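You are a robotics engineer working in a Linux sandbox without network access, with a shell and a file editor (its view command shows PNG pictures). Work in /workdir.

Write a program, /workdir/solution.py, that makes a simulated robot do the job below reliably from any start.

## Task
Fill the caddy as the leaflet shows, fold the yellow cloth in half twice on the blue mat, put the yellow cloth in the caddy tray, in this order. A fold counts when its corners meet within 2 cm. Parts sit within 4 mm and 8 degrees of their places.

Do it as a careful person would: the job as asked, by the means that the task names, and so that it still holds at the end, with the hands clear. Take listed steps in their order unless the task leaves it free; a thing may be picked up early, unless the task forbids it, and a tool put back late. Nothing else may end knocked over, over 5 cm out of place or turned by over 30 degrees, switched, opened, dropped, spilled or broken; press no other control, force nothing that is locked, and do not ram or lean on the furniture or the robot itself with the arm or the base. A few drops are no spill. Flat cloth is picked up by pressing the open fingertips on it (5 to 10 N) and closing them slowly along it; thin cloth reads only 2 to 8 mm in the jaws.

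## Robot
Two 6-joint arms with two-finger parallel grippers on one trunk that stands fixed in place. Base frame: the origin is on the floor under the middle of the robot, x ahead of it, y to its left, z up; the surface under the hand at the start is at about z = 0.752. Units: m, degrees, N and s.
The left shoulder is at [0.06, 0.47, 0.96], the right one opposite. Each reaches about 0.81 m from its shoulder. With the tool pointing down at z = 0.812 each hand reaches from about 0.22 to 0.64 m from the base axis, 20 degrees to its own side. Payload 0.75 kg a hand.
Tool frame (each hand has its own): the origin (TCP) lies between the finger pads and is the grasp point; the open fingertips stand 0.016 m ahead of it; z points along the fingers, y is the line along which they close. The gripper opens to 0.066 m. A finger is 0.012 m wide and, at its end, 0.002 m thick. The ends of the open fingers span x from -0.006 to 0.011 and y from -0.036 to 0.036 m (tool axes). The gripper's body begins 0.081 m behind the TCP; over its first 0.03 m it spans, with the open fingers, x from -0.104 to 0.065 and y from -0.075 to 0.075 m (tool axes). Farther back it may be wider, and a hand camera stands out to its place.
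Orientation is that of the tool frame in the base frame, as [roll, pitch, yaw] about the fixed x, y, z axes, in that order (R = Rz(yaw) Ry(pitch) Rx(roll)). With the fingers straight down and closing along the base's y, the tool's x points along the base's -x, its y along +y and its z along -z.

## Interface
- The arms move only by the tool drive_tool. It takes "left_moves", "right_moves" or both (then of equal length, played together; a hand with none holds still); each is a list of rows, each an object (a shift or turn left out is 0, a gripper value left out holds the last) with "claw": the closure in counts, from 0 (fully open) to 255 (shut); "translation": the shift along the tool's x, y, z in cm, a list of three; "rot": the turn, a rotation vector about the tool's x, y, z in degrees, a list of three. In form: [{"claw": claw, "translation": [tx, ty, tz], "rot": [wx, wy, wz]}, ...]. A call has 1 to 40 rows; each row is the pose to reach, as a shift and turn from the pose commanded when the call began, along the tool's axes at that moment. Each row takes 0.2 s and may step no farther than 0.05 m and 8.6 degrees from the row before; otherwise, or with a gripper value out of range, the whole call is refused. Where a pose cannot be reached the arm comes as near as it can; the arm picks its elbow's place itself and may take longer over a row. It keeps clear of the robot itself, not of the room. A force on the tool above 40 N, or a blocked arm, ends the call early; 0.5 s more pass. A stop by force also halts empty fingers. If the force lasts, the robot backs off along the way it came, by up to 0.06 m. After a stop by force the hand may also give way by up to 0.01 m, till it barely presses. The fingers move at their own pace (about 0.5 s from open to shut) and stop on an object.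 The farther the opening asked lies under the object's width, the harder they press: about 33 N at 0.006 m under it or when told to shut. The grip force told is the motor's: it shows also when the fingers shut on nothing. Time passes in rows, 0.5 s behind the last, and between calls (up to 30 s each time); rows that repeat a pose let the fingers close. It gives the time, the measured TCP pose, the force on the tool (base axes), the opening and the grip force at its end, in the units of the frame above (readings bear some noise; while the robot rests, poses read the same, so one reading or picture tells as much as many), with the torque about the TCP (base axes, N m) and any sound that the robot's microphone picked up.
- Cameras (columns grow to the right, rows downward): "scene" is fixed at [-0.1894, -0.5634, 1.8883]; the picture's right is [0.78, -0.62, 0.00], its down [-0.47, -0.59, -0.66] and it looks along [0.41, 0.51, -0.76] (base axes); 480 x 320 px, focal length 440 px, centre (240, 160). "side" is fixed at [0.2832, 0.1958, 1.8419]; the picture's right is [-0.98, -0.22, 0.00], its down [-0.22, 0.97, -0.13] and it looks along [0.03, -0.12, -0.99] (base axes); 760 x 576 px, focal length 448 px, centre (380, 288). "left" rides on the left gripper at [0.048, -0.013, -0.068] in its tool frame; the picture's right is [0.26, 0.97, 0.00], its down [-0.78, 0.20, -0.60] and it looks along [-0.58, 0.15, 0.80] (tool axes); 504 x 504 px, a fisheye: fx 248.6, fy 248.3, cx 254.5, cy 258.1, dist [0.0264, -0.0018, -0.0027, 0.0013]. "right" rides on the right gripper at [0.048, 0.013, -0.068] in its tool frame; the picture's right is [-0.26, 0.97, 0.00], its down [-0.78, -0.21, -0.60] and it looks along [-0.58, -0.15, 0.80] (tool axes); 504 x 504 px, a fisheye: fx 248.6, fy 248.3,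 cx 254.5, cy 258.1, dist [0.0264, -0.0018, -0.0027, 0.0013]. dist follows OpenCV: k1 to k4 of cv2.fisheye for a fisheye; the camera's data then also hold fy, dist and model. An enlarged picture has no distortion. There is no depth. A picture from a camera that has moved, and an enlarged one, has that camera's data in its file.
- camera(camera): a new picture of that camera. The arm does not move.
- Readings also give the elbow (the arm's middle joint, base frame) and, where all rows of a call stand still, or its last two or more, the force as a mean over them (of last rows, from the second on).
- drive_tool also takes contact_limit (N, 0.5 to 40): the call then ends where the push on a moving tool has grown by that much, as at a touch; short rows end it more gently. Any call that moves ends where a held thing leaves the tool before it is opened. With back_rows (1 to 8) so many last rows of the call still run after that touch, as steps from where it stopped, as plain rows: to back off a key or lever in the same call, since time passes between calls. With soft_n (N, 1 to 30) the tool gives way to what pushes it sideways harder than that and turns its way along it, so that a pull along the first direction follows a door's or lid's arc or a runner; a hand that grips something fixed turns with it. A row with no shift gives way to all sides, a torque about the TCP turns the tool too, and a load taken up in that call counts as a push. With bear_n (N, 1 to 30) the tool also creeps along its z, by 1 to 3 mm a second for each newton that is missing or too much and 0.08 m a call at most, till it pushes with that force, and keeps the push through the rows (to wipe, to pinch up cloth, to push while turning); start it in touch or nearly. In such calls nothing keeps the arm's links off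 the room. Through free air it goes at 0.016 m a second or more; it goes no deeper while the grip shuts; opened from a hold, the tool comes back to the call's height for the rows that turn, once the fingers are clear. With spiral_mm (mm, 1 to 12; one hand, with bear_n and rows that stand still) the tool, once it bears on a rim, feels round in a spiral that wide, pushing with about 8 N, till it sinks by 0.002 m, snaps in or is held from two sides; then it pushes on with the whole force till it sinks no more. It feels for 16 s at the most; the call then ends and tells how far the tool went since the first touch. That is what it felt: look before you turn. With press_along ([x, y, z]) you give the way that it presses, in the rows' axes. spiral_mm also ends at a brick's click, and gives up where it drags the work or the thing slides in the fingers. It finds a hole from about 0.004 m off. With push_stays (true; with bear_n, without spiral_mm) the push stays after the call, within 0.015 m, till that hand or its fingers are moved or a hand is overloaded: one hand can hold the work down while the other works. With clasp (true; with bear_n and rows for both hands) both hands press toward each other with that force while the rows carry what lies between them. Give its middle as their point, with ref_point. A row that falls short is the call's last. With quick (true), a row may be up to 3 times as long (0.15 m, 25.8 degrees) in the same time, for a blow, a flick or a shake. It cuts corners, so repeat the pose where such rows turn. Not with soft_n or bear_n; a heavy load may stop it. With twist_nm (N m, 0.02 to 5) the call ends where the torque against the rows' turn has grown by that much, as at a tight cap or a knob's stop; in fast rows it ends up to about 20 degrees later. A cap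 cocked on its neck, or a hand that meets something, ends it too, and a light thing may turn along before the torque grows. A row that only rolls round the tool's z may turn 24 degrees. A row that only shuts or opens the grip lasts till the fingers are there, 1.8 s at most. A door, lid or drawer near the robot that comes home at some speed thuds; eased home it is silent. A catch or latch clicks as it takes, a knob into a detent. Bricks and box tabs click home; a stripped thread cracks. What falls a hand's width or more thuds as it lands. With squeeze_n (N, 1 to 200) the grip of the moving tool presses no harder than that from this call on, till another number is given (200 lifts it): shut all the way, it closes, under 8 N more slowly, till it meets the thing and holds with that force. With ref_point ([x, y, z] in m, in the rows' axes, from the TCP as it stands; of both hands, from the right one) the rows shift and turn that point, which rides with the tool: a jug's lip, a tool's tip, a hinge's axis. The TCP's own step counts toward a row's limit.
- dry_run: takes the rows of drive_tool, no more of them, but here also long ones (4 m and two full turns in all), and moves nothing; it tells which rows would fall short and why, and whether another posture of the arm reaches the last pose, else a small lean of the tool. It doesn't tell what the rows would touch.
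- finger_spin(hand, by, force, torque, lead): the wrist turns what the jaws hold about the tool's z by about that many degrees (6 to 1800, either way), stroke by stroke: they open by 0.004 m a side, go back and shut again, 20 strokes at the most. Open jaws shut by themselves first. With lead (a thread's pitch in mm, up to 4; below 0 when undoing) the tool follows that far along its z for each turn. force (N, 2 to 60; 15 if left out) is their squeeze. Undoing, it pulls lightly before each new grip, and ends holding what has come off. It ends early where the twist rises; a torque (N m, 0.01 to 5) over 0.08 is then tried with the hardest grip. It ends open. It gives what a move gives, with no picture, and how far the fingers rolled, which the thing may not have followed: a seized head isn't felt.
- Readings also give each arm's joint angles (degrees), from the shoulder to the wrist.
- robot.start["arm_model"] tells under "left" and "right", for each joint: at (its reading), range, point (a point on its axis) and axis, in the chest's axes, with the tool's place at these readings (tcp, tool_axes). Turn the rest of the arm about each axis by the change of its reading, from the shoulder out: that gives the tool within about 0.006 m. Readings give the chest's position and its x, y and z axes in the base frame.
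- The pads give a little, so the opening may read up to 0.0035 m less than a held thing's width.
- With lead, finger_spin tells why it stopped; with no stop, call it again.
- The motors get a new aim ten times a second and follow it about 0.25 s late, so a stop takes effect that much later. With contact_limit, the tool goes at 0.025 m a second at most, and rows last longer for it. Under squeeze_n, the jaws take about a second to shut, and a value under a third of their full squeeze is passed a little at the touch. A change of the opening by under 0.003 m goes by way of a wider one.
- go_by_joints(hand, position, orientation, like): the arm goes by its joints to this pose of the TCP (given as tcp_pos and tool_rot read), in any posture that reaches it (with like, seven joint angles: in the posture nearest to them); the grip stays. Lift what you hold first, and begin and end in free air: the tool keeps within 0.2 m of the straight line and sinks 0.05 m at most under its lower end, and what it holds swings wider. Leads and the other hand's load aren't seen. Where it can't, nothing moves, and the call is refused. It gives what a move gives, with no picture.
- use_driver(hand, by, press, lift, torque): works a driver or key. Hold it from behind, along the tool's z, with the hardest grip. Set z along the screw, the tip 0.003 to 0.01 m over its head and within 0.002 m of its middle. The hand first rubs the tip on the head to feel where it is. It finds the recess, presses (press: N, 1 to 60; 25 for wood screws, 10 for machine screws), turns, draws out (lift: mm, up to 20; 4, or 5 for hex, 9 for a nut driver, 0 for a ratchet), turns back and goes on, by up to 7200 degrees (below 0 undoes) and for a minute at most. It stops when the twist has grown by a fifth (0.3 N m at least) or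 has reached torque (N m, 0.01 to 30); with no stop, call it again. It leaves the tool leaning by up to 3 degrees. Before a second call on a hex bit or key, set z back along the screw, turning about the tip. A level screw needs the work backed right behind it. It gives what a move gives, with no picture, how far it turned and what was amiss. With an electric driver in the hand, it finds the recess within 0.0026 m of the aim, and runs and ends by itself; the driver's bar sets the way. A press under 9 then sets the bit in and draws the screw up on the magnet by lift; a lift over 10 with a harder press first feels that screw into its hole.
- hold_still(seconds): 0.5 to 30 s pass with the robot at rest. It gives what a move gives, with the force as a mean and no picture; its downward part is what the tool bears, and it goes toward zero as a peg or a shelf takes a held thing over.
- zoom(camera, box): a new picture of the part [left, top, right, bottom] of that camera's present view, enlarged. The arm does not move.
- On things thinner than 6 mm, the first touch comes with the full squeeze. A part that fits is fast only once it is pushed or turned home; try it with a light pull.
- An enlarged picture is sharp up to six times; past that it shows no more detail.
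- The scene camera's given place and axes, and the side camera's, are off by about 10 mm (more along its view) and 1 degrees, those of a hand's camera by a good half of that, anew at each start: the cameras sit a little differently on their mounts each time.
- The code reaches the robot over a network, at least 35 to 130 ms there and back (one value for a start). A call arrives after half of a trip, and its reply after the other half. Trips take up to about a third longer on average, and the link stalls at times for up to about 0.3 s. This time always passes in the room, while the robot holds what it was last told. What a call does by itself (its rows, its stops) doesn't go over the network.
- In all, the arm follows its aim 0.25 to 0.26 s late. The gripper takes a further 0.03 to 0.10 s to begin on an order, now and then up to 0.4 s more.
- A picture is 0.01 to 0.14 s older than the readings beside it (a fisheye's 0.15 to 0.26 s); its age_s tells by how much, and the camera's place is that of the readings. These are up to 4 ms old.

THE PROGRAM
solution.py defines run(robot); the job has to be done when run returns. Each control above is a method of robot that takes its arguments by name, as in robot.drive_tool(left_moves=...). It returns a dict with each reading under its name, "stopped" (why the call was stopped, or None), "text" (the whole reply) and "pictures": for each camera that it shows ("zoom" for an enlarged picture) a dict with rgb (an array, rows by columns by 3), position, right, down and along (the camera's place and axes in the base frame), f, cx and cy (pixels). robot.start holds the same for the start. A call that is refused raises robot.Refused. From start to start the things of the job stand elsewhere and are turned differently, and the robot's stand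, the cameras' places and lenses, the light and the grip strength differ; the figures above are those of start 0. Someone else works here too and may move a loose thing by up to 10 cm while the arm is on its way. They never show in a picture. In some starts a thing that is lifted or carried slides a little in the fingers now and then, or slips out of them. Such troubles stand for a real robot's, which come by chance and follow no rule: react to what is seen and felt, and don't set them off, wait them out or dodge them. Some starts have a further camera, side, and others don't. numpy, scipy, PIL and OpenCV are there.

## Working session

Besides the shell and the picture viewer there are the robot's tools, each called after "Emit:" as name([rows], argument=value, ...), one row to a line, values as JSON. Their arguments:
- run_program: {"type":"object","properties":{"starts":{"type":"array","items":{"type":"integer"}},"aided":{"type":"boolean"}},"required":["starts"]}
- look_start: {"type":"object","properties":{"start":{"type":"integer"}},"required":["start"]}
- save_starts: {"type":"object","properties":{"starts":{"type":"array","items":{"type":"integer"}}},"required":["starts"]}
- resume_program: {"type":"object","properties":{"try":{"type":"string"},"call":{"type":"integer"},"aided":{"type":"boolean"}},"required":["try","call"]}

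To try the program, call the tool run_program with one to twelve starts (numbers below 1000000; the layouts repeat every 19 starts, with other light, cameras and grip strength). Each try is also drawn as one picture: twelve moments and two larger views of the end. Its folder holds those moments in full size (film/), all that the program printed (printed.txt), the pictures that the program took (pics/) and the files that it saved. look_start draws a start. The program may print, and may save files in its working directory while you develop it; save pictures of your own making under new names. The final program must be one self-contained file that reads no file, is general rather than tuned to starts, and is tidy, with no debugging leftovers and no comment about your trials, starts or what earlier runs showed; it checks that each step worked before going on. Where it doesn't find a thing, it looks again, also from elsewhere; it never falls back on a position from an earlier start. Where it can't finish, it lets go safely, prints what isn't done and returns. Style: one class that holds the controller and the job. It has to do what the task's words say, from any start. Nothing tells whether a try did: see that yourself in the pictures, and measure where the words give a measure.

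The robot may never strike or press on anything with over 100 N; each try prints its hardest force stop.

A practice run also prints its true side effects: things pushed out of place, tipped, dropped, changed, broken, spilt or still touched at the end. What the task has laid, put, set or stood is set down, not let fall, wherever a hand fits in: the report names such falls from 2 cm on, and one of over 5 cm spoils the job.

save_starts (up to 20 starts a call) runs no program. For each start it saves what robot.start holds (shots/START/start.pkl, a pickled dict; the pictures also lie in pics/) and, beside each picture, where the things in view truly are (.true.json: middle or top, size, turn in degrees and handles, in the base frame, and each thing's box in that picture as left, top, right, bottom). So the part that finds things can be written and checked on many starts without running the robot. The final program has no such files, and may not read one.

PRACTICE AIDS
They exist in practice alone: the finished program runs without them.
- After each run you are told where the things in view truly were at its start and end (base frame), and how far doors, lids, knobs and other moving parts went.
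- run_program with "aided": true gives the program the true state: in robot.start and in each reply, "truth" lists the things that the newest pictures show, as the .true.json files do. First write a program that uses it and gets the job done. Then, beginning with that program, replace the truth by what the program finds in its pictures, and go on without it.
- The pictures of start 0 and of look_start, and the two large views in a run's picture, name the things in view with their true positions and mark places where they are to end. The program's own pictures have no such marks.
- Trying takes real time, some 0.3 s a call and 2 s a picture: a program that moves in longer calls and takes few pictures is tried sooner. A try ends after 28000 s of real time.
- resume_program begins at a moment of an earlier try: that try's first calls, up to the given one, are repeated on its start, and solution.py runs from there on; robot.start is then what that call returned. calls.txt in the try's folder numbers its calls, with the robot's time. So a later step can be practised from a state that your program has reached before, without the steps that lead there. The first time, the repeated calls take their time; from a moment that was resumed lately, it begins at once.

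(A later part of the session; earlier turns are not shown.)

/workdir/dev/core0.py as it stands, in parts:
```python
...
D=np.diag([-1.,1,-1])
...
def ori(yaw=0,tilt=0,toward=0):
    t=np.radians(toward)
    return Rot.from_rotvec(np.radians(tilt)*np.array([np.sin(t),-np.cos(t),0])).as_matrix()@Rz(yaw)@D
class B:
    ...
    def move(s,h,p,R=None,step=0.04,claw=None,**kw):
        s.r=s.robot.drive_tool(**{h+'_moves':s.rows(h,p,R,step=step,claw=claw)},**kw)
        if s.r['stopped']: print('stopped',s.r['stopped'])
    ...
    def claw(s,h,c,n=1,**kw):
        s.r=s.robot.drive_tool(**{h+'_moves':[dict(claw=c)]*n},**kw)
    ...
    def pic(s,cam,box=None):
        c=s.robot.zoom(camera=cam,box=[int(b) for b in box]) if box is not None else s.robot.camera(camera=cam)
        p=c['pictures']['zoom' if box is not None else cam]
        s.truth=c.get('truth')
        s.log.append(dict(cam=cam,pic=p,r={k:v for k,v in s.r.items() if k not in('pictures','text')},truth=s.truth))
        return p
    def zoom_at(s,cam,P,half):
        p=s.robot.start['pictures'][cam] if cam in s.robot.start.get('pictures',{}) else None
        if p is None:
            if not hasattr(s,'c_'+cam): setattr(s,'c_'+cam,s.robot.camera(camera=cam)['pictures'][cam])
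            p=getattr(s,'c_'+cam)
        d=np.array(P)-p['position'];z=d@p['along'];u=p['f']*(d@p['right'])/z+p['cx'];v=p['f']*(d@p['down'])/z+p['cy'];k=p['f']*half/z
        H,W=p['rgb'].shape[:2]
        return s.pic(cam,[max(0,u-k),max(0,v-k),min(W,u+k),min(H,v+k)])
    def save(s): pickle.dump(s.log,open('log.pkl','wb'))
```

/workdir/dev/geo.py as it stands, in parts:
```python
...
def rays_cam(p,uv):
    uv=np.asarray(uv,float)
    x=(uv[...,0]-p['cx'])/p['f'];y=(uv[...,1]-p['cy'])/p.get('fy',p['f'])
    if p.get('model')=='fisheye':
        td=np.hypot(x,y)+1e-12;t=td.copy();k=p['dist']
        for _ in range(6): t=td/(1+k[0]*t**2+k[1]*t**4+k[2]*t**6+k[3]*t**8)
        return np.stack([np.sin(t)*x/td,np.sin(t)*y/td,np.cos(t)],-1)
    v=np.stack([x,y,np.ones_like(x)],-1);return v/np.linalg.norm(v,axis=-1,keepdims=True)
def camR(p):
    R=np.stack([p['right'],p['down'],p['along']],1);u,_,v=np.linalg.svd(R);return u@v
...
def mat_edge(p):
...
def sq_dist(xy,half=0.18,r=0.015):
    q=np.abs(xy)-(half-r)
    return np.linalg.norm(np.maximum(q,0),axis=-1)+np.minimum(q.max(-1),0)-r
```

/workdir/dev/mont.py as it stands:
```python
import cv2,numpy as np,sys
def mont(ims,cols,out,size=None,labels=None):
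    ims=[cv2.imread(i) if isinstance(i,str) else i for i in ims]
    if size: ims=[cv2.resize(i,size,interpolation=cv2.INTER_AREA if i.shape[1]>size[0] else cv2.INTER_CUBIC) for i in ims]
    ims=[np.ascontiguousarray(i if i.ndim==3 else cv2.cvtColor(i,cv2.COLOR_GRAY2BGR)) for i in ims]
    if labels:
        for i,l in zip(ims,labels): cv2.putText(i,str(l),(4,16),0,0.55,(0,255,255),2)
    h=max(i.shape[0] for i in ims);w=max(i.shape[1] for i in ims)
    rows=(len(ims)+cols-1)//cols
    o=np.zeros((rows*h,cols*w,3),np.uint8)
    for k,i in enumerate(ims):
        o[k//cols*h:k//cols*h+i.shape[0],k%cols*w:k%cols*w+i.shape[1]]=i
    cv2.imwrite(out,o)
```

```bash
cd /workdir; cat > dev/a2.py <<'E'
import sys;sys.path.insert(0,'dev')
from geo import *;import pickle
from scipy.optimize import least_squares
from scipy.spatial.transform import Rotation as Rot
np.set_printoptions(precision=1,suppress=True,linewidth=200)
off=0.5
def chain(M,q):
    R=np.eye(3);t=np.zeros(3);A=[];P=[]
    for i in (0,1,3,4,5,6):
        a=R@np.array(M['axis'][i]);a/=np.linalg.norm(a);p=R@np.array(M['point'][i])+t;A.append(a);P.append(p+[0,0,.96])
        Q=Rot.from_rotvec(a*np.radians(q[i]-M['at'][i])).as_matrix();R=Q@R;t=Q@(t-p)+p
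    return np.array(A),np.array(P),R@np.array(M['tcp'])+t+[0,0,.96]
for s in map(int,sys.argv[2:]):
  L=pickle.load(open(f'runs/004_start{s}/log.pkl','rb'));AM=pickle.load(open(f'shots/{s}/start.pkl','rb'))['arm_model']
  for h in('left','right'):
    V=[];prev=None
    for l in L[:36]:
        if l['cam']!=h: continue
        p=l['pic'];E=mat_edge(p)[::3]+off;r=l['r'];q=np.array(r[h+'_joint angles'])
        A,P,tc=chain(AM[h],q);tp=np.array(r[h+'_tcp_pos']);Rt=Rot.from_euler('xyz',r[h+'_tool_rot'],degrees=True).as_matrix()
        com=[(P[1]+P[2])/2,(P[2]+P[4])/2,P[4]*.6+tp*.4-Rt[:,0]*0.015];ms=[0.8,0.8,0.9]
        tq=np.zeros(6)
        for j,k in((1,0),(2,1),(3,2),(4,2),(5,2)):
            tq[j]=sum(np.cross(c-P[j],[0,0,-9.8*m])@A[j] for c,m in zip(com[k:],ms[k:]))
        dq=np.zeros(6) if prev is None else np.clip((q-prev)[[0,1,3,4,5,6]]/2,-1,1)
        if prev is not None: dq=np.where(np.abs(dq)<.9,V[-1]['dq'],dq)
        prev=q
        V.append(dict(v=rays_cam(p,E),R0=camR(p),c0=np.array(p['position']),A=A,P=P,tp=tp,Rt=Rt,tq=tq,dq=dq,f=p['f'],fk=tc-tp))
    mode=sys.argv[1]
    sig=np.r_[[.04]*6,[.006]*3,[.012]*3,[0.003 if 'g' in mode else 1e-7]*6,[0.005 if 'b' in mode else 1e-7]*6,[.005 if 'w' in mode else 1e-7]*3,[.01 if 'w' in mode else 1e-7]*3,[.03 if 't' in mode else 1e-7]*3]
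    n=len(sig);sv=np.r_[[.002]*3,[.005]*3]
    def pose(x,w,e):
        d=x[:6]+x[12:18]*w['tq']+x[18:24]*w['dq'];R=np.eye(3);t=np.zeros(3)
        Q=Rot.from_rotvec(w['A']*d[:,None]).as_matrix()
        for j in range(5,-1,-1): R=Q[j]@R;t=Q[j]@(t-w['P'][j])+w['P'][j]
        Qw=Rot.from_rotvec(x[27:30]).as_matrix();R=Qw@R;t=Qw@(t-w['P'][1])+w['P'][1]+x[24:27]
        tp=R@w['tp']+t+e[:3];R=Rot.from_rotvec(e[3:]).as_matrix()@R@Rot.from_rotvec(w['Rt']@x[30:33]).as_matrix()
        return tp+R@(w['c0']-w['tp']+w['Rt']@x[6:9]),R@Rot.from_rotvec(w['Rt']@x[9:12]).as_matrix()@w['R0'],tp
    def rv(x,w,e):
        c,R,_=pose(x,w,e);u=w['v']@R.T;t=(0.752-c[2])/np.minimum(u[:,2],-.05)
        return sq_dist(c[:2]+u[:,:2]*t[:,None]-[0.47,0.04])/t*w['f']*np.sqrt(np.abs(u[:,2]))
    x=np.zeros(n)
    for fs in(20,3):
        x=least_squares(lambda z:np.r_[np.concatenate([rv(z*sig,w,np.zeros(6)) for w in V]),z*3],x,loss='cauchy',f_scale=fs,max_nfev=20).x
    x=x*sig
    EE=[]
    for w in V:
        o=least_squares(lambda e:np.r_[rv(x,w,e*sv),e*.7],np.zeros(6),loss='cauchy',f_scale=.7);EE.append(o.x*sv)
    EE=np.array(EE)
    print(s,h,'q',np.degrees(x[:6]),'cam',x[6:9]*1e3,np.degrees(x[9:12]),'sag',np.degrees(x[12:18])*10,'bl',np.degrees(x[18:24]),'w',x[24:27]*1e3,np.degrees(x[27:30]),'t',np.degrees(x[30:33]))
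    print('   resid mm',EE[:,:3].std(0)*1e3,'deg*10',np.degrees(EE[:,3:].std(0))*10,'fk',np.abs([w['fk'] for w in V]).max(0)*1e3)
E
for m in q gb gbt gbwt; do echo $m; python3 dev/a2.py $m 12 3 16; done
```

```text
q
12 left q [-0.4  2.4 -1.6 -0.2  1.1 98. ] cam [-37.5  57.2 -29.1] [ -0.9   0.4 100.5] sag [-0. -0.  0.  0. -0. -0.] bl [-0. -0.  0.  0. -0. -0.] w [ 0. -0. -0.] [-0. -0. -0.] t [-0. -0.  0.]
   resid mm [2.7 4.7 2.6] deg*10 [3.7 4.7 4.4] fk [0.7 0.4 0.7]
12 right q [ 0.1  2.6 -2.2 -0.8  0.5 -3.4] cam [  2.9  -1.1 -16. ] [ 0.6  0.4 -0.2] sag [ 0. -0.  0. -0.  0. -0.] bl [-0.  0.  0. -0. -0. -0.] w [ 0.  0. -0.] [ 0. -0.  0.] t [0. 0. 0.]
   resid mm [2.3 4.1 3.2] deg*10 [3.5 3.6 4. ] fk [0.5 0.4 0.9]
3 left q [ 0.6  2.1 -1.5 -1.8  0.4 -1.6] cam [-4.  -2.8 -0.4] [0.2 1.2 0.2] sag [-0. -0. -0. -0.  0.  0.] bl [-0. -0.  0.  0. -0. -0.] w [ 0. -0. -0.] [-0. -0. -0.] t [-0.  0.  0.]
   resid mm [2.4 3.2 2.1] deg*10 [2.9 3.4 2.5] fk [0.6 0.4 0.7]
3 right q [-0.3  2.  -1.7  0.5  0.4 -2.1] cam [ 0.4  3.8 -8. ] [ 0.7  0.4 -0.2] sag [-0. -0. -0. -0. -0.  0.] bl [-0. -0.  0. -0. -0. -0.] w [ 0.  0. -0.] [ 0. -0.  0.] t [ 0. -0. -0.]
   resid mm [2.  3.7 2.9] deg*10 [3.5 2.9 3.9] fk [0.4 0.4 0.6]
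16 left q [ 0.5  1.6 -0.6 -1.3  0.1 -1.4] cam [-12.5  -2.3  -3.8] [-0.3  0.1 -0.2] sag [-0. -0.  0.  0.  0. -0.] bl [-0. -0.  0.  0. -0. -0.] w [ 0. -0. -0.] [-0.  0. -0.] t [-0. -0.  0.]
   resid mm [2.6 3.6 3.4] deg*10 [4.2 3.2 4.3] fk [0.5 0.6 0.6]
16 right q [ 0.3  2.2 -1.4 -0.5 -0.9  1.9] cam [-14.3   0.1  -7.9] [0.2 0.2 0.1] sag [ 0. -0. -0. -0. -0. -0.] bl [-0. -0.  0.  0. -0. -0.] w [ 0.  0. -0.] [ 0. -0. -0.] t [ 0. -0. -0.]
   resid mm [3.1 3.7 3.2] deg*10 [4.  3.9 5.5] fk [0.5 0.4 0.5]
gb
12 left q [-0.   3.6 -3.9 -0.4  2.4 -2. ] cam [  0.1  -2.2 -19.7] [0.2 0.  0.5] sag [ 0.  -1.3  1.7 -0.1 20.7 -0. ] bl [-0.5  0.1  0.  -0.   0.1 -0.9] w [ 0. -0. -0.] [-0. -0. -0.] t [ 0. -0. -0.]
   resid mm [1.5 2.4 2.1] deg*10 [3.1 1.6 5.5] fk [0.7 0.4 0.7]
12 right q [ 0.3  3.7 -4.  -0.9  0.2 -3.5] cam [  5.9  -3.  -16. ] [ 0.3 -0.  -0.1] sag [ 0.  -1.3  5.3 -1.   0.7  0. ] bl [-0.4  0.1 -0.   0.   0.  -0.6] w [-0.  0. -0.] [-0. -0.  0.] t [ 0.  0. -0.]
   resid mm [2.  2.4 2.5] deg*10 [2.1 3.3 2.9] fk [0.5 0.4 0.9]
3 left q [ 0.6  3.6 -2.  -1.8  0.8 -1.5] cam [ 0.5 -0.8  1.3] [0.5 0.7 0.3] sag [-0.  -1.3 -0.8 -0.3  1.4  0. ] bl [-0.4 -0.1 -0.1 -0.  -0.  -0.5] w [ 0. -0. -0.] [-0. -0.  0.] t [-0. -0.  0.]
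   resid mm [1.6 1.6 1.5] deg*10 [1.7 2.3 2.9] fk [0.6 0.4 0.7]
3 right q [-0.2  3.8  0.1  0.6 -0.1 -1.9] cam [  4.3   0.7 -10.6] [ 0.4  0.3 -0.4] sag [ -0.   -1.4  -5.4 -32.1   0.   -0. ] bl [-0.3 -0.1 -0.1  0.   0.  -0.5] w [ 0.  0. -0.] [-0. -0.  0.] t [ 0.  0. -0.]
   resid mm [1.8 2.  2. ] deg*10 [2.1 2.3 3.2] fk [0.4 0.4 0.6]
16 left q [ 0.5  3.7 -1.8 -1.1  0.9 -0.8] cam [-7.9 -0.8 -0.3] [-0.1 -0.4  0.3] sag [-0.  -2.   0.1  0.1  5.7  0. ] bl [-0.3 -0.2 -0.1 -0.  -0.1 -0.5] w [-0. -0. -0.] [-0.  0. -0.] t [ 0. -0.  0.]
   resid mm [2.  1.9 1.9] deg*10 [2.3 2.5 3.1] fk [0.5 0.6 0.6]
16 right q [ 0.6  2.4 -1.  -0.6 -1.   1.9] cam [-10.9  -1.2  -2.4] [-0.1 -0.3  0.2] sag [-0.  -0.9 -0.5  0.4 14.9 -0. ] bl [-0.4  0.  -0.1  0.  -0.  -0.7] w [-0.  0. -0.] [ 0. -0.  0.] t [-0.  0.  0.]
   resid mm [2.2 2.1 1.8] deg*10 [1.7 2.4 3.3] fk [0.5 0.4 0.5]
gbt
12 left q [-0.   3.6 -3.9 -0.4  2.4 -0.9] cam [  0.2  -2.4 -19.6] [ 0.  -0.   0.4] sag [-0.  -1.3  1.8 -0.1 20.5 -0. ] bl [-0.5  0.1  0.   0.   0.1 -0.9] w [ 0. -0. -0.] [-0. -0. -0.] t [0.1 0.1 1.2]
   resid mm [1.5 2.4 2.1] deg*10 [3.1 1.6 5.5] fk [0.7 0.4 0.7]
12 right q [ 0.3  3.7 -4.  -0.9  0.2 -2.8] cam [  5.8  -3.2 -16.1] [ 0.1  0.  -0.1] sag [ 0.  -1.3  5.2 -1.   0.7  0. ] bl [-0.4  0.1 -0.  -0.   0.  -0.6] w [-0.  0.  0.] [-0. -0. -0.] t [ 0.2 -0.  -0.7]
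   resid mm [2.  2.4 2.5] deg*10 [2.1 3.3 2.9] fk [0.5 0.4 0.9]
3 left q [ 0.6  3.6 -2.  -1.8  0.8 -0.5] cam [ 1.1 -1.3  1.8] [0.1 0.1 0.2] sag [-0.  -1.3 -0.8 -0.4  1.4  0. ] bl [-0.4 -0.1 -0.1 -0.  -0.  -0.5] w [ 0. -0.  0.] [-0. -0.  0.] t [0.4 0.6 1.1]
   resid mm [1.6 1.6 1.5] deg*10 [1.7 2.3 2.9] fk [0.6 0.4 0.7]
3 right q [-0.2  3.8  0.2  0.6 -0.1  0.6] cam [  4.7   0.4 -10.5] [ 0.   0.1 -0.1] sag [  0.   -1.4  -5.5 -32.5   0.   -0. ] bl [-0.3 -0.1 -0.1 -0.   0.  -0.5] w [ 0.  0. -0.] [ 0. -0. -0.] t [ 0.4  0.3 -2.8]
   resid mm [1.8 2.  2.1] deg*10 [2.1 2.3 3.2] fk [0.4 0.4 0.6]
16 left q [ 0.5  3.7 -1.8 -1.1  0.9 -0.1] cam [-8.3 -0.8 -0.5] [-0.  -0.1  0.2] sag [-0.  -2.   0.1  0.1  5.8  0. ] bl [-0.3 -0.2 -0.1 -0.  -0.1 -0.5] w [-0. -0.  0.] [-0.  0.  0.] t [-0.1 -0.3  0.8]
   resid mm [2.  1.9 1.9] deg*10 [2.3 2.5 3.1] fk [0.5 0.6 0.6]
16 right q [ 0.6  2.4 -1.  -0.6 -1.   0.5] cam [-11.2  -1.3  -2.5] [-0.1 -0.   0.1] sag [-0.  -0.9 -0.5  0.5 14.9 -0. ] bl [-0.4  0.  -0.1 -0.  -0.  -0.7] w [-0.  0. -0.] [ 0. -0.  0.] t [-0.  -0.3  1.5]
   resid mm [2.2 2.1 1.8] deg*10 [1.7 2.4 3.3] fk [0.5 0.4 0.5]
gbwt
12 left q [ 0.2  6.5 -7.7 -0.7  1.5 -0.7] cam [ -1.2  -2.7 -19.8] [0.  0.  0.3] sag [ 0.  -1.2 14.3 -0.5  0.2 -0. ] bl [-0.2  0.2  0.1 -0.   0.1 -0.6] w [-0.5 -0.2  0.5] [-2.4 -2.3 -0. ] t [0.1 0.7 1. ]
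   resid mm [1.8 3.3 2.4] deg*10 [4.9 4.8 2.7] fk [0.7 0.4 0.7]
12 right q [ 0.2  5.2 -3.9 -0.7 -0.1 -3. ] cam [  4.6  -3.8 -16.3] [ 0.1  0.  -0.1] sag [ 0.  -1.6  5.8 -0.8  0.6 -0. ] bl [-0.3  0.  -0.   0.   0.  -0.5] w [-2.9  0.8 -3.7] [ 0.8 -1.5  0. ] t [ 0.1  0.3 -0.4]
   resid mm [1.3 2.3 1.9] deg*10 [2.7 3.7 2.5] fk [0.5 0.4 0.9]
3 left q [ 0.6  4.8 -2.2 -2.1  1.1 -0.7] cam [ 0.1 -1.5  0.8] [0.1 0.1 0.2] sag [-0.  -0.6 -0.1  0.1 -0.2  0. ] bl [-0.1 -0.  -0.  -0.  -0.  -0.3] w [-1.2 -1.6 -6.8] [-1.7 -1.6 -0. ] t [0.3 1.  0.7]
   resid mm [1.5 2.3 1.5] deg*10 [4.4 3.  1.5] fk [0.6 0.4 0.7]
3 right q [-0.1  4.   0.7  0.5 -0.2  0.3] cam [  3.8   0.5 -10.9] [-0.   0.1 -0.2] sag [  0.   -0.9  -5.4 -27.4  -0.   -0. ] bl [-0.2 -0.1 -0.1 -0.   0.  -0.4] w [ 0.   1.4 -4.1] [ 0.9 -1.  -0. ] t [ 0.4  0.5 -2.3]
   resid mm [1.3 2.1 1.6] deg*10 [3.  2.8 2.5] fk [0.4 0.4 0.6]
16 left q [ 0.3  4.7 -4.6 -1.9  1.9  0.1] cam [-8.9 -0.9 -2.2] [-0.1 -0.1  0.2] sag [ 0.  -1.1  4.3 -0.9  0.9  0. ] bl [-0.3  0.  -0.1  0.  -0.1 -0.5] w [-3.6 -0.8 -7.4] [-1.8 -0.4 -0. ] t [-0.3 -0.1  1. ]
   resid mm [2.  2.6 1.7] deg*10 [3.5 3.2 2.5] fk [0.5 0.6 0.6]
16 right q [ 0.2  3.8 -2.5 -0.7 -0.3  0.8] cam [-12.2  -1.9  -2.4] [-0.1 -0.   0.1] sag [ 0.  -1.1  0.2  0.3 17.2  0. ] bl [-0.4  0.  -0.   0.   0.  -0.8] w [-7.1  1.5 -5.6] [ 0.7 -0.8  0. ] t [-0.  -0.1  1.1]
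   resid mm [1.5 2.1 1.7] deg*10 [2.2 2.7 2.8] fk [0.5 0.4 0.5]/workdir/dev/geo.py:45: RuntimeWarning: invalid value encountered in divide
  ok=(out[:,0]-out[:,2]>0.03*out.sum(1))&(out[:,0]>1.5*ins[:,0])&(out[:,2]>0.5*out[:,0])&(np.abs(ins/ins.sum(1,keepdims=True)-mch).max(1)<0.04)
/workdir/dev/geo.py:45: RuntimeWarning: invalid value encountered in divide
  ok=(out[:,0]-out[:,2]>0.03*out.sum(1))&(out[:,0]>1.5*ins[:,0])&(out[:,2]>0.5*out[:,0])&(np.abs(ins/ins.sum(1,keepdims=True)-mch).max(1)<0.04)
/workdir/dev/geo.py:45: RuntimeWarning: invalid value encountered in divide
  ok=(out[:,0]-out[:,2]>0.03*out.sum(1))&(out[:,0]>1.5*ins[:,0])&(out[:,2]>0.5*out[:,0])&(np.abs(ins/ins.sum(1,keepdims=True)-mch).max(1)<0.04)
/workdir/dev/geo.py:45: RuntimeWarning: invalid value encountered in divide
  ok=(out[:,0]-out[:,2]>0.03*out.sum(1))&(out[:,0]>1.5*ins[:,0])&(out[:,2]>0.5*out[:,0])&(np.abs(ins/ins.sum(1,keepdims=True)-mch).max(1)<0.04)
```

```bash
cd /workdir
cat > dev/e2.py <<'E'
def run(robot):
    b=B(robot)
    b.move('right',[0.35,-0.35,1.0],ori())
    for h,sg in(('left',1),('right',-1)):
        b.move(h,[0.4,0.04,0.92],ori())
        for c in (0,100,200,255):
            b.claw(h,c,2);b.pic(h);b.pic(h,[150,130,370,350])
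        b.claw(h,0)
        b.move(h,[0.3,sg*0.5,1.05],ori())
    b.move('right',[0.4,0.0,0.87],ori(0));b.zoom_at('scene',[0.4,0,0.92],0.15)
    b.move('right',[0.4,0.0,0.87],ori(90));b.zoom_at('scene',[0.4,0,0.92],0.15)
    b.move('right',[0.45,0.0,0.9],ori(90,90,90));b.zoom_at('side',[0.45,-0.06,0.9],0.15)
    b.move('right',[0.45,0.0,0.9],ori(0,90,90));b.zoom_at('side',[0.45,-0.06,0.9],0.15)
    b.move('right',[0.33,-0.1,1.0],ori(0));
    b.zoom_at('side',[0.52,-0.27,0.784],0.13)
    b.move('right',[0.5,-0.27,0.88],ori(0));b.pic('right');b.pic('right',[120,20,390,290])
    b.move('right',[0.52,-0.24,0.88],ori(90));b.pic('right');b.pic('right',[120,20,390,290])
    b.save()
E
cat dev/core0.py dev/e2.py > solution.py
```

```text
(no output)
```

Emit:
run_program(starts=[12,16])

```text
start 12: the program ran to its end; ended at 48 s after 47 calls; force stops 0; side effects: none; picture: runs/005_start12/film.png
truly, at the start (base frame, m): screen mist bottle middle [0.416, 0.317, 0.806], turned -24.0 degrees; dusting brush middle [0.297, 0.366, 0.796], turned 112.0 degrees; swab box middle [0.29, 0.263, 0.79], turned 45.0 degrees; lens pen middle [0.397, 0.414, 0.796], turned -84.0 degrees; dropper bottle middle [0.339, 0.253, 0.793], turned -88.0 degrees; yellow cloth middle [0.555, 0.346, 0.768], its own corners [[0.446, 0.407, 0.751], [0.489, 0.307, 0.751], [0.615, 0.236, 0.751], [0.535, 0.402, 0.789]], 30% lying open; blue mat top [0.47, 0.04, 0.752], turned -90.0 degrees; caddy tray top [0.405, -0.27, 0.754], turned -90.0 degrees; cleaning caddy middle [0.433, -0.27, 0.767], turned -90.0 degrees
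truly, at the end (base frame, m): screen mist bottle middle [0.416, 0.317, 0.806], turned -24.0 degrees; dusting brush middle [0.297, 0.366, 0.796], turned 112.0 degrees; swab box middle [0.29, 0.263, 0.79], turned 45.0 degrees; lens pen middle [0.397, 0.414, 0.796], turned -84.0 degrees; dropper bottle middle [0.339, 0.253, 0.793], turned -88.0 degrees; yellow cloth middle [0.555, 0.346, 0.768], its own corners [[0.446, 0.407, 0.751], [0.489, 0.307, 0.751], [0.615, 0.236, 0.751], [0.535, 0.402, 0.789]], 30% lying open; blue mat top [0.47, 0.04, 0.752], turned -90.0 degrees; caddy tray top [0.405, -0.27, 0.754], turned -90.0 degrees; cleaning caddy middle [0.433, -0.27, 0.767], turned -90.0 degrees; leaflet middle [0.87, 0.011, 0.883], turned -105.0 degrees

start 16: the program ran to its end; ended at 49 s after 47 calls; force stops 0; side effects: none; picture: runs/005_start16/film.png
truly, at the start (base frame, m): screen mist bottle middle [0.283, 0.348, 0.806], turned -101.0 degrees; dusting brush middle [0.416, 0.439, 0.796], turned 74.0 degrees; swab box middle [0.348, 0.409, 0.79], turned 115.0 degrees; lens pen middle [0.417, 0.339, 0.796], turned -67.0 degrees; dropper bottle middle [0.428, 0.259, 0.793], turned 25.0 degrees; yellow cloth middle [0.582, 0.351, 0.767], its own corners [[0.47, 0.416, 0.751], [0.478, 0.311, 0.751], [0.663, 0.248, 0.751], [0.667, 0.454, 0.751]], 38% lying open; blue mat top [0.47, 0.04, 0.752], turned -90.0 degrees; caddy tray top [0.405, -0.27, 0.754], turned -90.0 degrees; cleaning caddy middle [0.433, -0.27, 0.767], turned -90.0 degrees
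truly, at the end (base frame, m): screen mist bottle middle [0.283, 0.348, 0.806], turned -101.0 degrees; dusting brush middle [0.416, 0.439, 0.796], turned 74.0 degrees; swab box middle [0.348, 0.409, 0.79], turned 115.0 degrees; lens pen middle [0.417, 0.339, 0.796], turned -67.0 degrees; dropper bottle middle [0.428, 0.259, 0.793], turned 25.0 degrees; yellow cloth middle [0.582, 0.351, 0.767], its own corners [[0.47, 0.416, 0.751], [0.478, 0.311, 0.751], [0.663, 0.248, 0.751], [0.667, 0.454, 0.751]], 38% lying open; blue mat top [0.47, 0.04, 0.752], turned -90.0 degrees; caddy tray top [0.405, -0.27, 0.754], turned -90.0 degrees; cleaning caddy middle [0.433, -0.27, 0.767], turned -90.0 degrees; leaflet middle [0.826, 0.029, 0.883], turned -76.0 degrees
```

```bash
cd /workdir; python3 -c "
import sys;sys.path.insert(0,'dev')
from mont import *
import pickle,glob
L=pickle.load(open(sorted(glob.glob('runs/*_start12/log.pkl'))[-1],'rb'))
g=lambda i:(255*(L[i]['pic']['rgb'][...,::-1]/255.)**0.7).astype('uint8')
mont([g(i) for i in [1,5,9,18,19,20,22,24,17]],3,'v/a.png',size=(500,500))
"
```

```text
(no output)
```

View /workdir/v/a.png

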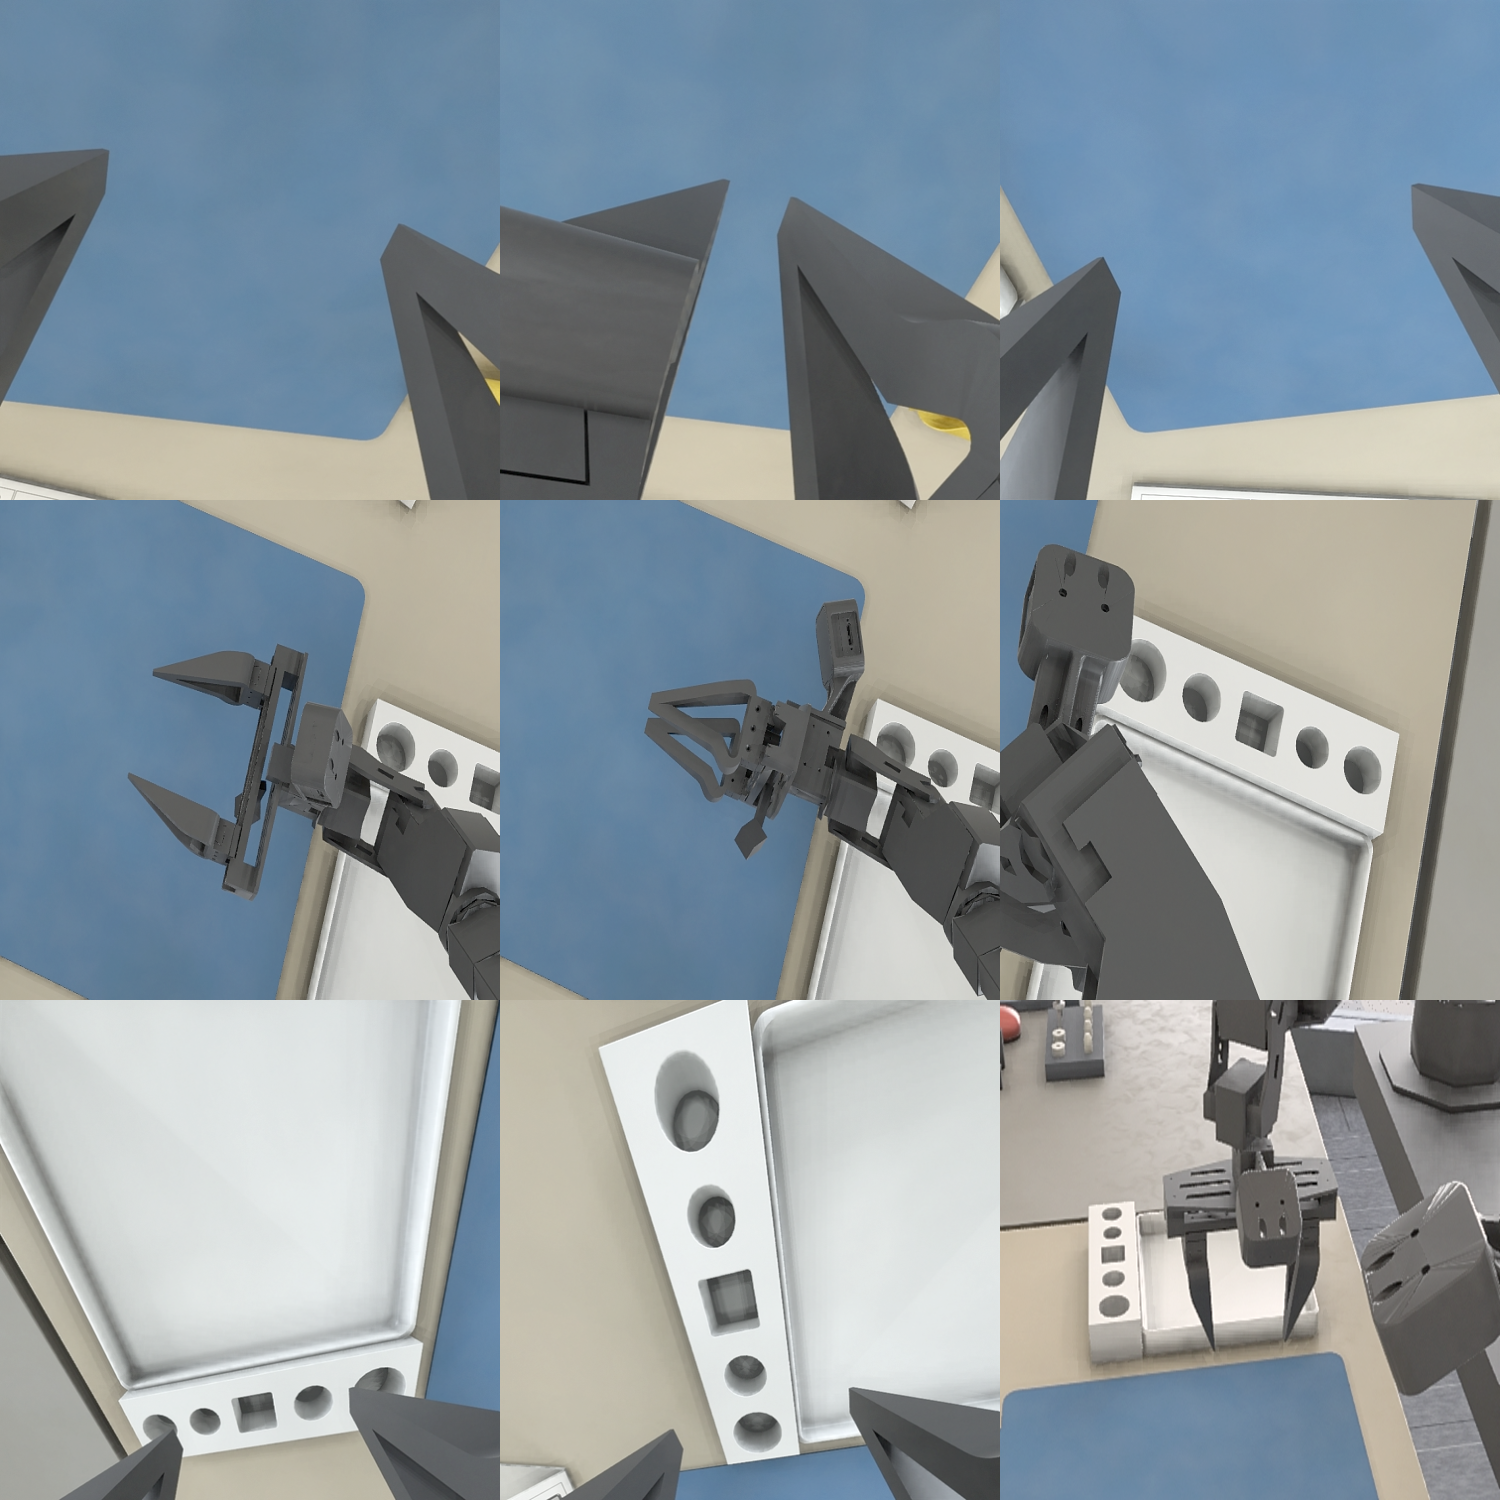

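```bash
cd /workdir; cat > dev/a3.py <<'E'
import sys;sys.path.insert(0,'dev')
from geo import *;from mont import *;import pickle
from scipy.optimize import least_squares
from scipy.spatial.transform import Rotation as Rot
np.set_printoptions(precision=1,suppress=True,linewidth=200)
O=[]
for s in (12,16):
  L=pickle.load(open(f'runs/005_start{s}/log.pkl','rb'))
  for h,ii in(('left',(1,3,5)),('right',(9,11,13))):
    obs=[]
    for i in ii:
        l=L[i];p=l['pic'];r=l['r'];tp=np.array(r[h+'_tcp_pos']);Rt=Rot.from_euler('xyz',r[h+'_tool_rot'],degrees=True).as_matrix()
        c=Rt.T@(p['position']-tp);Rc=Rt.T@camR(p);g=r[h+'_finger_gap']
        f=cv2.GaussianBlur(p['rgb'].astype(np.float32),(0,0),.7);S=f.sum(2)
        m=(((f[...,2]-f[...,0])/(S+10)<0.15)&(f.max(2)<90)).astype(np.uint8)
        m=cv2.morphologyEx(m,cv2.MORPH_OPEN,np.ones((2,2),np.uint8))
        n,lab,st,_=cv2.connectedComponentsWithStats(m);ks=1+np.argsort(-st[1:,4])[:2];ks=sorted(ks,key=lambda k:st[k,0])
        for k,sg in zip(ks,(-1,1)):
            v,u=np.nonzero(lab==k);w=rays_cam(p,np.c_[u,v]+.5)@Rc.T;X=w[:,:2]/w[:,2:]
            a=np.argmax(X[:,0]-sg*X[:,1]*1.0);obs.append((sg,g,X[a]))
            if i==ii[0]:
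                cs,_=cv2.findContours((lab==k).astype(np.uint8),cv2.RETR_EXTERNAL,cv2.CHAIN_APPROX_NONE)
                ap=cv2.approxPolyDP(cs[0],1.2,True)[:,0];ww=rays_cam(p,ap+.5)@Rc.T
                obs[-1]+=(ww[np.linalg.norm(ap-[u[a],v[a]],axis=1)<420],)
    def res(x): return np.concatenate([((np.array([0.006,o[0]*(o[1]/2+x[3])])-x[:2])/(0.016-x[2])-Rot.from_rotvec([x[4],0,x[5]]).apply([*o[2],1])[:2]/Rot.from_rotvec([x[4],0,x[5]]).apply([*o[2],1])[2])*85 for o in obs])
    o=least_squares(res,np.r_[c,0,0,0]);x=o.x
    print(s,h,'nom',c*1e3,'cam',x[:3]*1e3,'dy',x[3]*1e3,np.degrees(x[4:]),'res',np.abs(o.fun).max())
    for ob in obs[:2]:
        w=Rot.from_rotvec([x[4],0,x[5]]).apply(ob[3]);t=(ob[0]*ob[1]/2-x[1])/w[:,1];P=x[:3]+w*t[:,None];print('   ',[tuple(a) for a in (P[:,[0,2]]*1e3).round(1).tolist()])
E
python3 dev/a3.py
```

```text
12 left nom [ 47.8 -12.2 -64.1] cam [ 48.  -17.9 -83.7] dy 0.33180711054304457 [-0.2 -0.4] res 0.17458546129132718
    [(12.5, 0.1), (28.2, -43.5), (-2.6, -45.0), (-3.3, -43.8), (-3.3, 14.6), (7.1, 13.2)]
    [(6.4, 15.2), (-3.0, 15.4), (-3.9, 13.7), (-15.6, -39.9), (-2.1, -47.5), (5.6, -37.6), (5.6, -32.7), (6.0, -32.3), (5.7, -30.1), (5.7, -21.8), (6.1, -22.1), (8.6, -32.0), (8.7, -33.5), (7.9, -33.5), (7.1, -32.5), (6.7, -32.7), (7.2, -33.8), (7.9, -34.5), (17.9, -21.5), (11.7, -0.8)]
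12 right nom [ 47.4  13.2 -68. ] cam [ 53.6   9.9 -73.9] dy 0.30253127775552635 [0.3 0.1] res 0.12904599812910977
    [(6.3, 15.4), (8.5, 11.0), (18.5, -16.8), (18.9, -17.0), (18.8, -15.5), (19.4, -14.7), (21.0, -14.8), (24.1, -14.1), (25.8, -15.1), (25.3, -15.9), (24.4, -15.3), (20.3, -15.9), (19.7, -16.8), (19.5, -19.7), (20.2, -21.8), (20.6, -22.3), (11.1, -35.2), (6.7, -21.0), (6.2, -20.8), (5.4, -23.0), (4.3, -22.2), (3.8, -22.4), (3.8, -23.5), (-2.3, -33.3), (-2.0, -34.0), (-3.0, -35.4), (-11.7, -30.5), (-3.6, 14.1), (-2.9, 15.5)]
    [(7.3, 13.6), (6.2, 15.1), (7.3, 11.0), (4.8, 13.9), (4.6, 12.7), (3.4, 14.1), (1.1, 15.2), (-3.7, 15.2), (-7.6, -25.5), (21.8, -21.7), (9.7, 8.3)]
16 left nom [ 47.3 -12.  -67.7] cam [ 39.1 -14.8 -60.2] dy -0.05455522456141807 [ 0.2 -0.2] res 0.24012946011010922
    [(6.2, 16.0), (8.5, 10.6), (16.5, -13.0), (-7.8, -14.1), (-8.4, -13.4), (-4.8, 17.5), (4.9, 17.5)]
    [(6.2, 16.0), (-2.8, 16.6), (-4.0, 15.9), (-9.4, -9.0), (-10.5, -11.4), (-13.5, -9.5), (-18.8, -7.1), (-23.6, -4.4), (-25.2, -3.0), (-25.4, -2.0), (-28.8, -2.0), (-26.6, -2.7), (-26.2, -3.4), (-26.6, -4.0), (-19.7, -8.7), (-10.8, -12.7), (-10.5, -14.0), (-12.8, -23.0), (-8.0, -25.8), (11.4, -0.2), (7.2, 13.9)]
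16 right nom [ 47.2  12.7 -68.1] cam [ 35.3  10.  -64.7] dy 0.20237552557383098 [-1.1  0.5] res 0.2204893059126814
    [(6.1, 15.8), (7.0, 13.7), (10.2, 1.6), (-11.8, -30.3), (-13.7, -29.2), (-11.1, -16.8), (-10.7, -16.1), (-10.6, -14.2), (-9.4, -8.2), (-9.6, -7.5), (-12.6, -7.5), (-13.2, -6.7), (-12.7, -5.8), (-11.4, -5.4), (-9.7, -6.6), (-8.9, -6.3), (-7.4, 1.4), (-5.5, 6.9), (-4.6, 13.4), (-3.4, 16.2)]
    [(6.8, 14.5), (6.1, 15.6), (-3.8, 15.6), (-9.4, -17.4), (15.5, -14.6), (8.1, 10.9)]
```

```bash
cd /workdir
cat > dev/e3.py <<'E'
def run(robot):
    b=B(robot);h='right';out=open('out.txt','w')
    b.move(h,[0.45,-0.08,0.85],ori());b.r=robot.hold_still(seconds=1)
    p0,R0=b.pose(h);cmd=np.zeros(3)
    def rep(tag):
        p,R=b.pose(h);print(tag,'t%.1f'%b.r['time_s'],'cmd',(cmd*1e3).round(1),'got',((p-p0)*1e3).round(1),Rot.from_matrix(R@R0.T).as_rotvec(degrees=True).round(1),b.r[h+'_force'],b.r[h+'_finger_gap'],b.r['stopped'] or '',file=out,flush=True)
    def step(d,n=1,hold=False,claw=None,**kw):
        nonlocal cmd
        d=np.array(d)/1e3;cmd=cmd+d
        rows=[dict(translation=list(D@d*100*(i+1)/n)) for i in range(n)]
        if claw is not None:
            for i,r in enumerate(rows): r['claw']=int(claw*(i+1)/n)
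        b.r=robot.drive_tool(right_moves=rows,**kw);rep('step')
        if hold: b.r=robot.hold_still(seconds=1);rep('   hold')
    step([0,0,-40],1,True)
    for z in(-3,-3,3,3,3,3,3,3): step([0,0,z])
    step([20,0,0],1,True)
    for z in(-3,-3,-3,-3,-3): step([z,0,0])
    step([0,20,0],1,True)
    for z in(-3,-3,-3,-3): step([0,z,0])
    step([0,0,-60],12,True,contact_limit=6)
    step([0,0,0],4,True,bear_n=7)
    step([0,0,0],10,True,bear_n=7,claw=255)
    step([0,0,20],2,True)
    print(b.r['text'],file=out)
    step([0,0,0],5,True,bear_n=7)
    print(b.r['text'],file=out)
    step([0,0,0],5,True,bear_n=7)
    step([0,0,30],2,True)
E
cat dev/core0.py dev/e3.py > solution.py
```

```text
(no output)
```

Emit:
run_program(starts=[12])

```text
start 12: the program ran to its end; ended at 47 s after 39 calls; force stops 0; side effects: none; picture: runs/006_start12/film.png
truly, at the start (base frame, m): screen mist bottle middle [0.416, 0.317, 0.806], turned -24.0 degrees; dusting brush middle [0.297, 0.366, 0.796], turned 112.0 degrees; swab box middle [0.29, 0.263, 0.79], turned 45.0 degrees; lens pen middle [0.397, 0.414, 0.796], turned -84.0 degrees; dropper bottle middle [0.339, 0.253, 0.793], turned -88.0 degrees; yellow cloth middle [0.555, 0.346, 0.768], its own corners [[0.446, 0.407, 0.751], [0.489, 0.307, 0.751], [0.615, 0.236, 0.751], [0.535, 0.402, 0.789]], 30% lying open; blue mat top [0.47, 0.04, 0.752], turned -90.0 degrees; caddy tray top [0.405, -0.27, 0.754], turned -90.0 degrees; cleaning caddy middle [0.433, -0.27, 0.767], turned -90.0 degrees
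truly, at the end (base frame, m): screen mist bottle middle [0.416, 0.317, 0.806], turned -24.0 degrees; dusting brush middle [0.297, 0.366, 0.796], turned 112.0 degrees; swab box middle [0.29, 0.263, 0.79], turned 45.0 degrees; lens pen middle [0.397, 0.414, 0.796], turned -84.0 degrees; dropper bottle middle [0.339, 0.253, 0.793], turned -88.0 degrees; yellow cloth middle [0.555, 0.346, 0.768], its own corners [[0.446, 0.407, 0.751], [0.489, 0.307, 0.751], [0.615, 0.236, 0.751], [0.535, 0.402, 0.789]], 30% lying open; blue mat top [0.47, 0.04, 0.752], turned -90.0 degrees; caddy tray top [0.405, -0.27, 0.754], turned -90.0 degrees; cleaning caddy middle [0.433, -0.27, 0.767], turned -90.0 degrees; leaflet middle [0.87, 0.011, 0.883], turned -105.0 degrees
```

```bash
cd /workdir; grep -v "^left\|^right\|^chest" $(ls -d runs/*_start12 | tail -1)/out.txt
```

```text
step t4.1 cmd [  0.   0. -40.] got [  0.6   1.1 -37.1] [ 0.1 -0.1 -0. ] [-0.3, -0.5, 0.5] 0.0662 
   hold t5.7 cmd [  0.   0. -40.] got [  0.4   1.1 -38.2] [ 0.1 -0.2 -0. ] [0.2, 0.8, 1.0] 0.0662 
step t6.4 cmd [  0.   0. -43.] got [  0.5   1.2 -41. ] [ 0.1 -0.2 -0. ] [1.6, 0.5, 1.4] 0.0662 
step t7.2 cmd [  0.   0. -46.] got [  0.6   1.2 -44.7] [ 0.1 -0.2 -0. ] [1.0, 0.1, 1.4] 0.0662 
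step t8.0 cmd [  0.   0. -43.] got [  0.1   0.7 -44.9] [0. 0. 0.] [-0.5, -0.4, 0.7] 0.0662 
step t8.8 cmd [  0.   0. -40.] got [ -0.8  -0.3 -44.9] [-0.3  0.2  0. ] [-1.1, -1.2, 0.5] 0.0662 
step t9.6 cmd [  0.   0. -37.] got [ -1.7  -1.  -44.7] [-0.5  0.5  0. ] [0.5, -0.9, -0.3] 0.0662 
step t10.5 cmd [  0.   0. -34.] got [ -2.5  -1.8 -44.5] [-0.8  0.7  0.1] [-0.1, -0.4, 0.4] 0.0662 
step t11.2 cmd [  0.   0. -31.] got [ -3.3  -2.4 -44.5] [-1.   0.9  0.1] [1.2, 0.6, -1.8] 0.0662 
step t12.0 cmd [  0.   0. -28.] got [ -3.7  -3.  -44.1] [-1.1  1.1  0.1] [-0.1, 1.2, -1.7] 0.0662 
step t12.8 cmd [ 20.   0. -28.] got [ 16.1   0.3 -31.5] [-0.3  0.3  0.3] [-4.2, -4.2, 0.0] 0.0662 
   hold t14.3 cmd [ 20.   0. -28.] got [ 16.6   0.2 -31.5] [-0.3  0.3  0.3] [-4.4, -4.1, 0.7] 0.0662 
step t15.1 cmd [ 17.   0. -28.] got [ 16.7   0.3 -31.5] [-0.3  0.3  0.3] [-3.0, -2.3, 0.6] 0.0662 
step t15.8 cmd [ 14.   0. -28.] got [ 15.9  -0.8 -34.8] [-0.4  0.4  0.3] [3.1, 2.0, -0.3] 0.0662 
step t16.6 cmd [ 11.   0. -28.] got [ 12.   -1.6 -40.3] [-0.8  0.8  0.5] [5.2, 3.4, -0.6] 0.0662 
step t17.4 cmd [  8.   0. -28.] got [  7.8  -2.4 -42.9] [-1.   1.   0.5] [4.9, 4.5, -1.4] 0.0662 
step t18.1 cmd [  5.   0. -28.] got [  4.7  -2.2 -43.1] [-1.   0.9  0.5] [6.1, 4.7, -2.2] 0.0662 
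step t18.9 cmd [  5.  20. -28.] got [  3.3  19.  -31.5] [-0.3  0.2  0.7] [-4.2, -4.2, -0.1] 0.0662 
   hold t20.5 cmd [  5.  20. -28.] got [  3.6  19.5 -31.8] [-0.3  0.2  0.7] [-4.4, -4.1, -0.5] 0.0662 
step t21.2 cmd [  5.  17. -28.] got [  3.   18.9 -33.5] [-0.4  0.3  0.7] [3.0, 2.2, 0.0] 0.0662 
step t22.0 cmd [  5.  14. -28.] got [  2.2  16.5 -37.4] [-0.6  0.6  0.6] [3.5, 3.3, 0.6] 0.0662 
step t22.8 cmd [  5.  11. -28.] got [ -0.1  12.2 -42.5] [-1.   0.9  0.5] [5.5, 5.6, -1.0] 0.0662 
step t23.5 cmd [  5.   8. -28.] got [  0.    9.1 -42.8] [-1.1  1.   0.4] [5.1, 6.1, -0.9] 0.0662 
step t26.5 cmd [  5.   8. -88.] got [  3.6  12.1 -86.1] [ 0.1 -0.2  0.4] [0.3, 0.5, 5.3] 0.0662 
   hold t28.1 cmd [  5.   8. -88.] got [  3.6  12.1 -86.1] [ 0.1 -0.2  0.4] [-0.7, 0.5, 6.5] 0.0662 
step t29.4 cmd [  5.   8. -88.] got [  3.6  12.1 -86.1] [ 0.1 -0.2  0.4] [-2.2, -0.3, 7.5] 0.0662 
   hold t31.0 cmd [  5.   8. -88.] got [  3.6  12.1 -86.1] [ 0.1 -0.2  0.5] [-2.1, -0.7, 8.8] 0.0662 
step t33.7 cmd [  5.   8. -88.] got [  5.6   8.7 -86.5] [-0.  -0.1  0.4] [-1.6, -1.5, 6.8] 0.0 
   hold t35.3 cmd [  5.   8. -88.] got [  5.6   8.7 -86.6] [-0.  -0.1  0.4] [-2.2, -2.3, 7.6] 0.0 
step t36.3 cmd [  5.   8. -68.] got [  2.3   5.6 -84.1] [-0.8  0.8  0.3] [5.0, 4.3, -2.3] 0.0 
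   hold t37.8 cmd [  5.   8. -68.] got [  2.1   5.6 -83.8] [-0.8  0.8  0.3] [5.1, 4.1, -2.1] 0.0 
time_s: 37.8
step t39.4 cmd [  5.   8. -68.] got [  5.4   8.6 -84.3] [ 0.1 -0.2  0.4] [0.9, 1.2, 0.8] 0.0 
   hold t40.9 cmd [  5.   8. -68.] got [  5.1   8.6 -84.8] [-0.  -0.1  0.4] [-1.0, -0.1, 1.2] 0.0 
time_s: 40.9
step t42.5 cmd [  5.   8. -68.] got [  5.6   8.9 -86.3] [ 0.1 -0.2  0.4] [-4.2, -4.8, 10.9] 0.0 
   hold t44.0 cmd [  5.   8. -68.] got [  5.6   8.9 -86.3] [ 0.1 -0.3  0.4] [-4.8, -4.7, 12.3] 0.0 
step t45.0 cmd [  5.   8. -38.] got [  1.4   4.7 -81.7] [-1.2  1.   0.3] [2.1, 3.2, -1.4] 0.0 
   hold t46.6 cmd [  5.   8. -38.] got [  1.3   4.8 -81.2] [-1.1  0.9  0.4] [3.9, 3.2, -2.1] 0.0 
```

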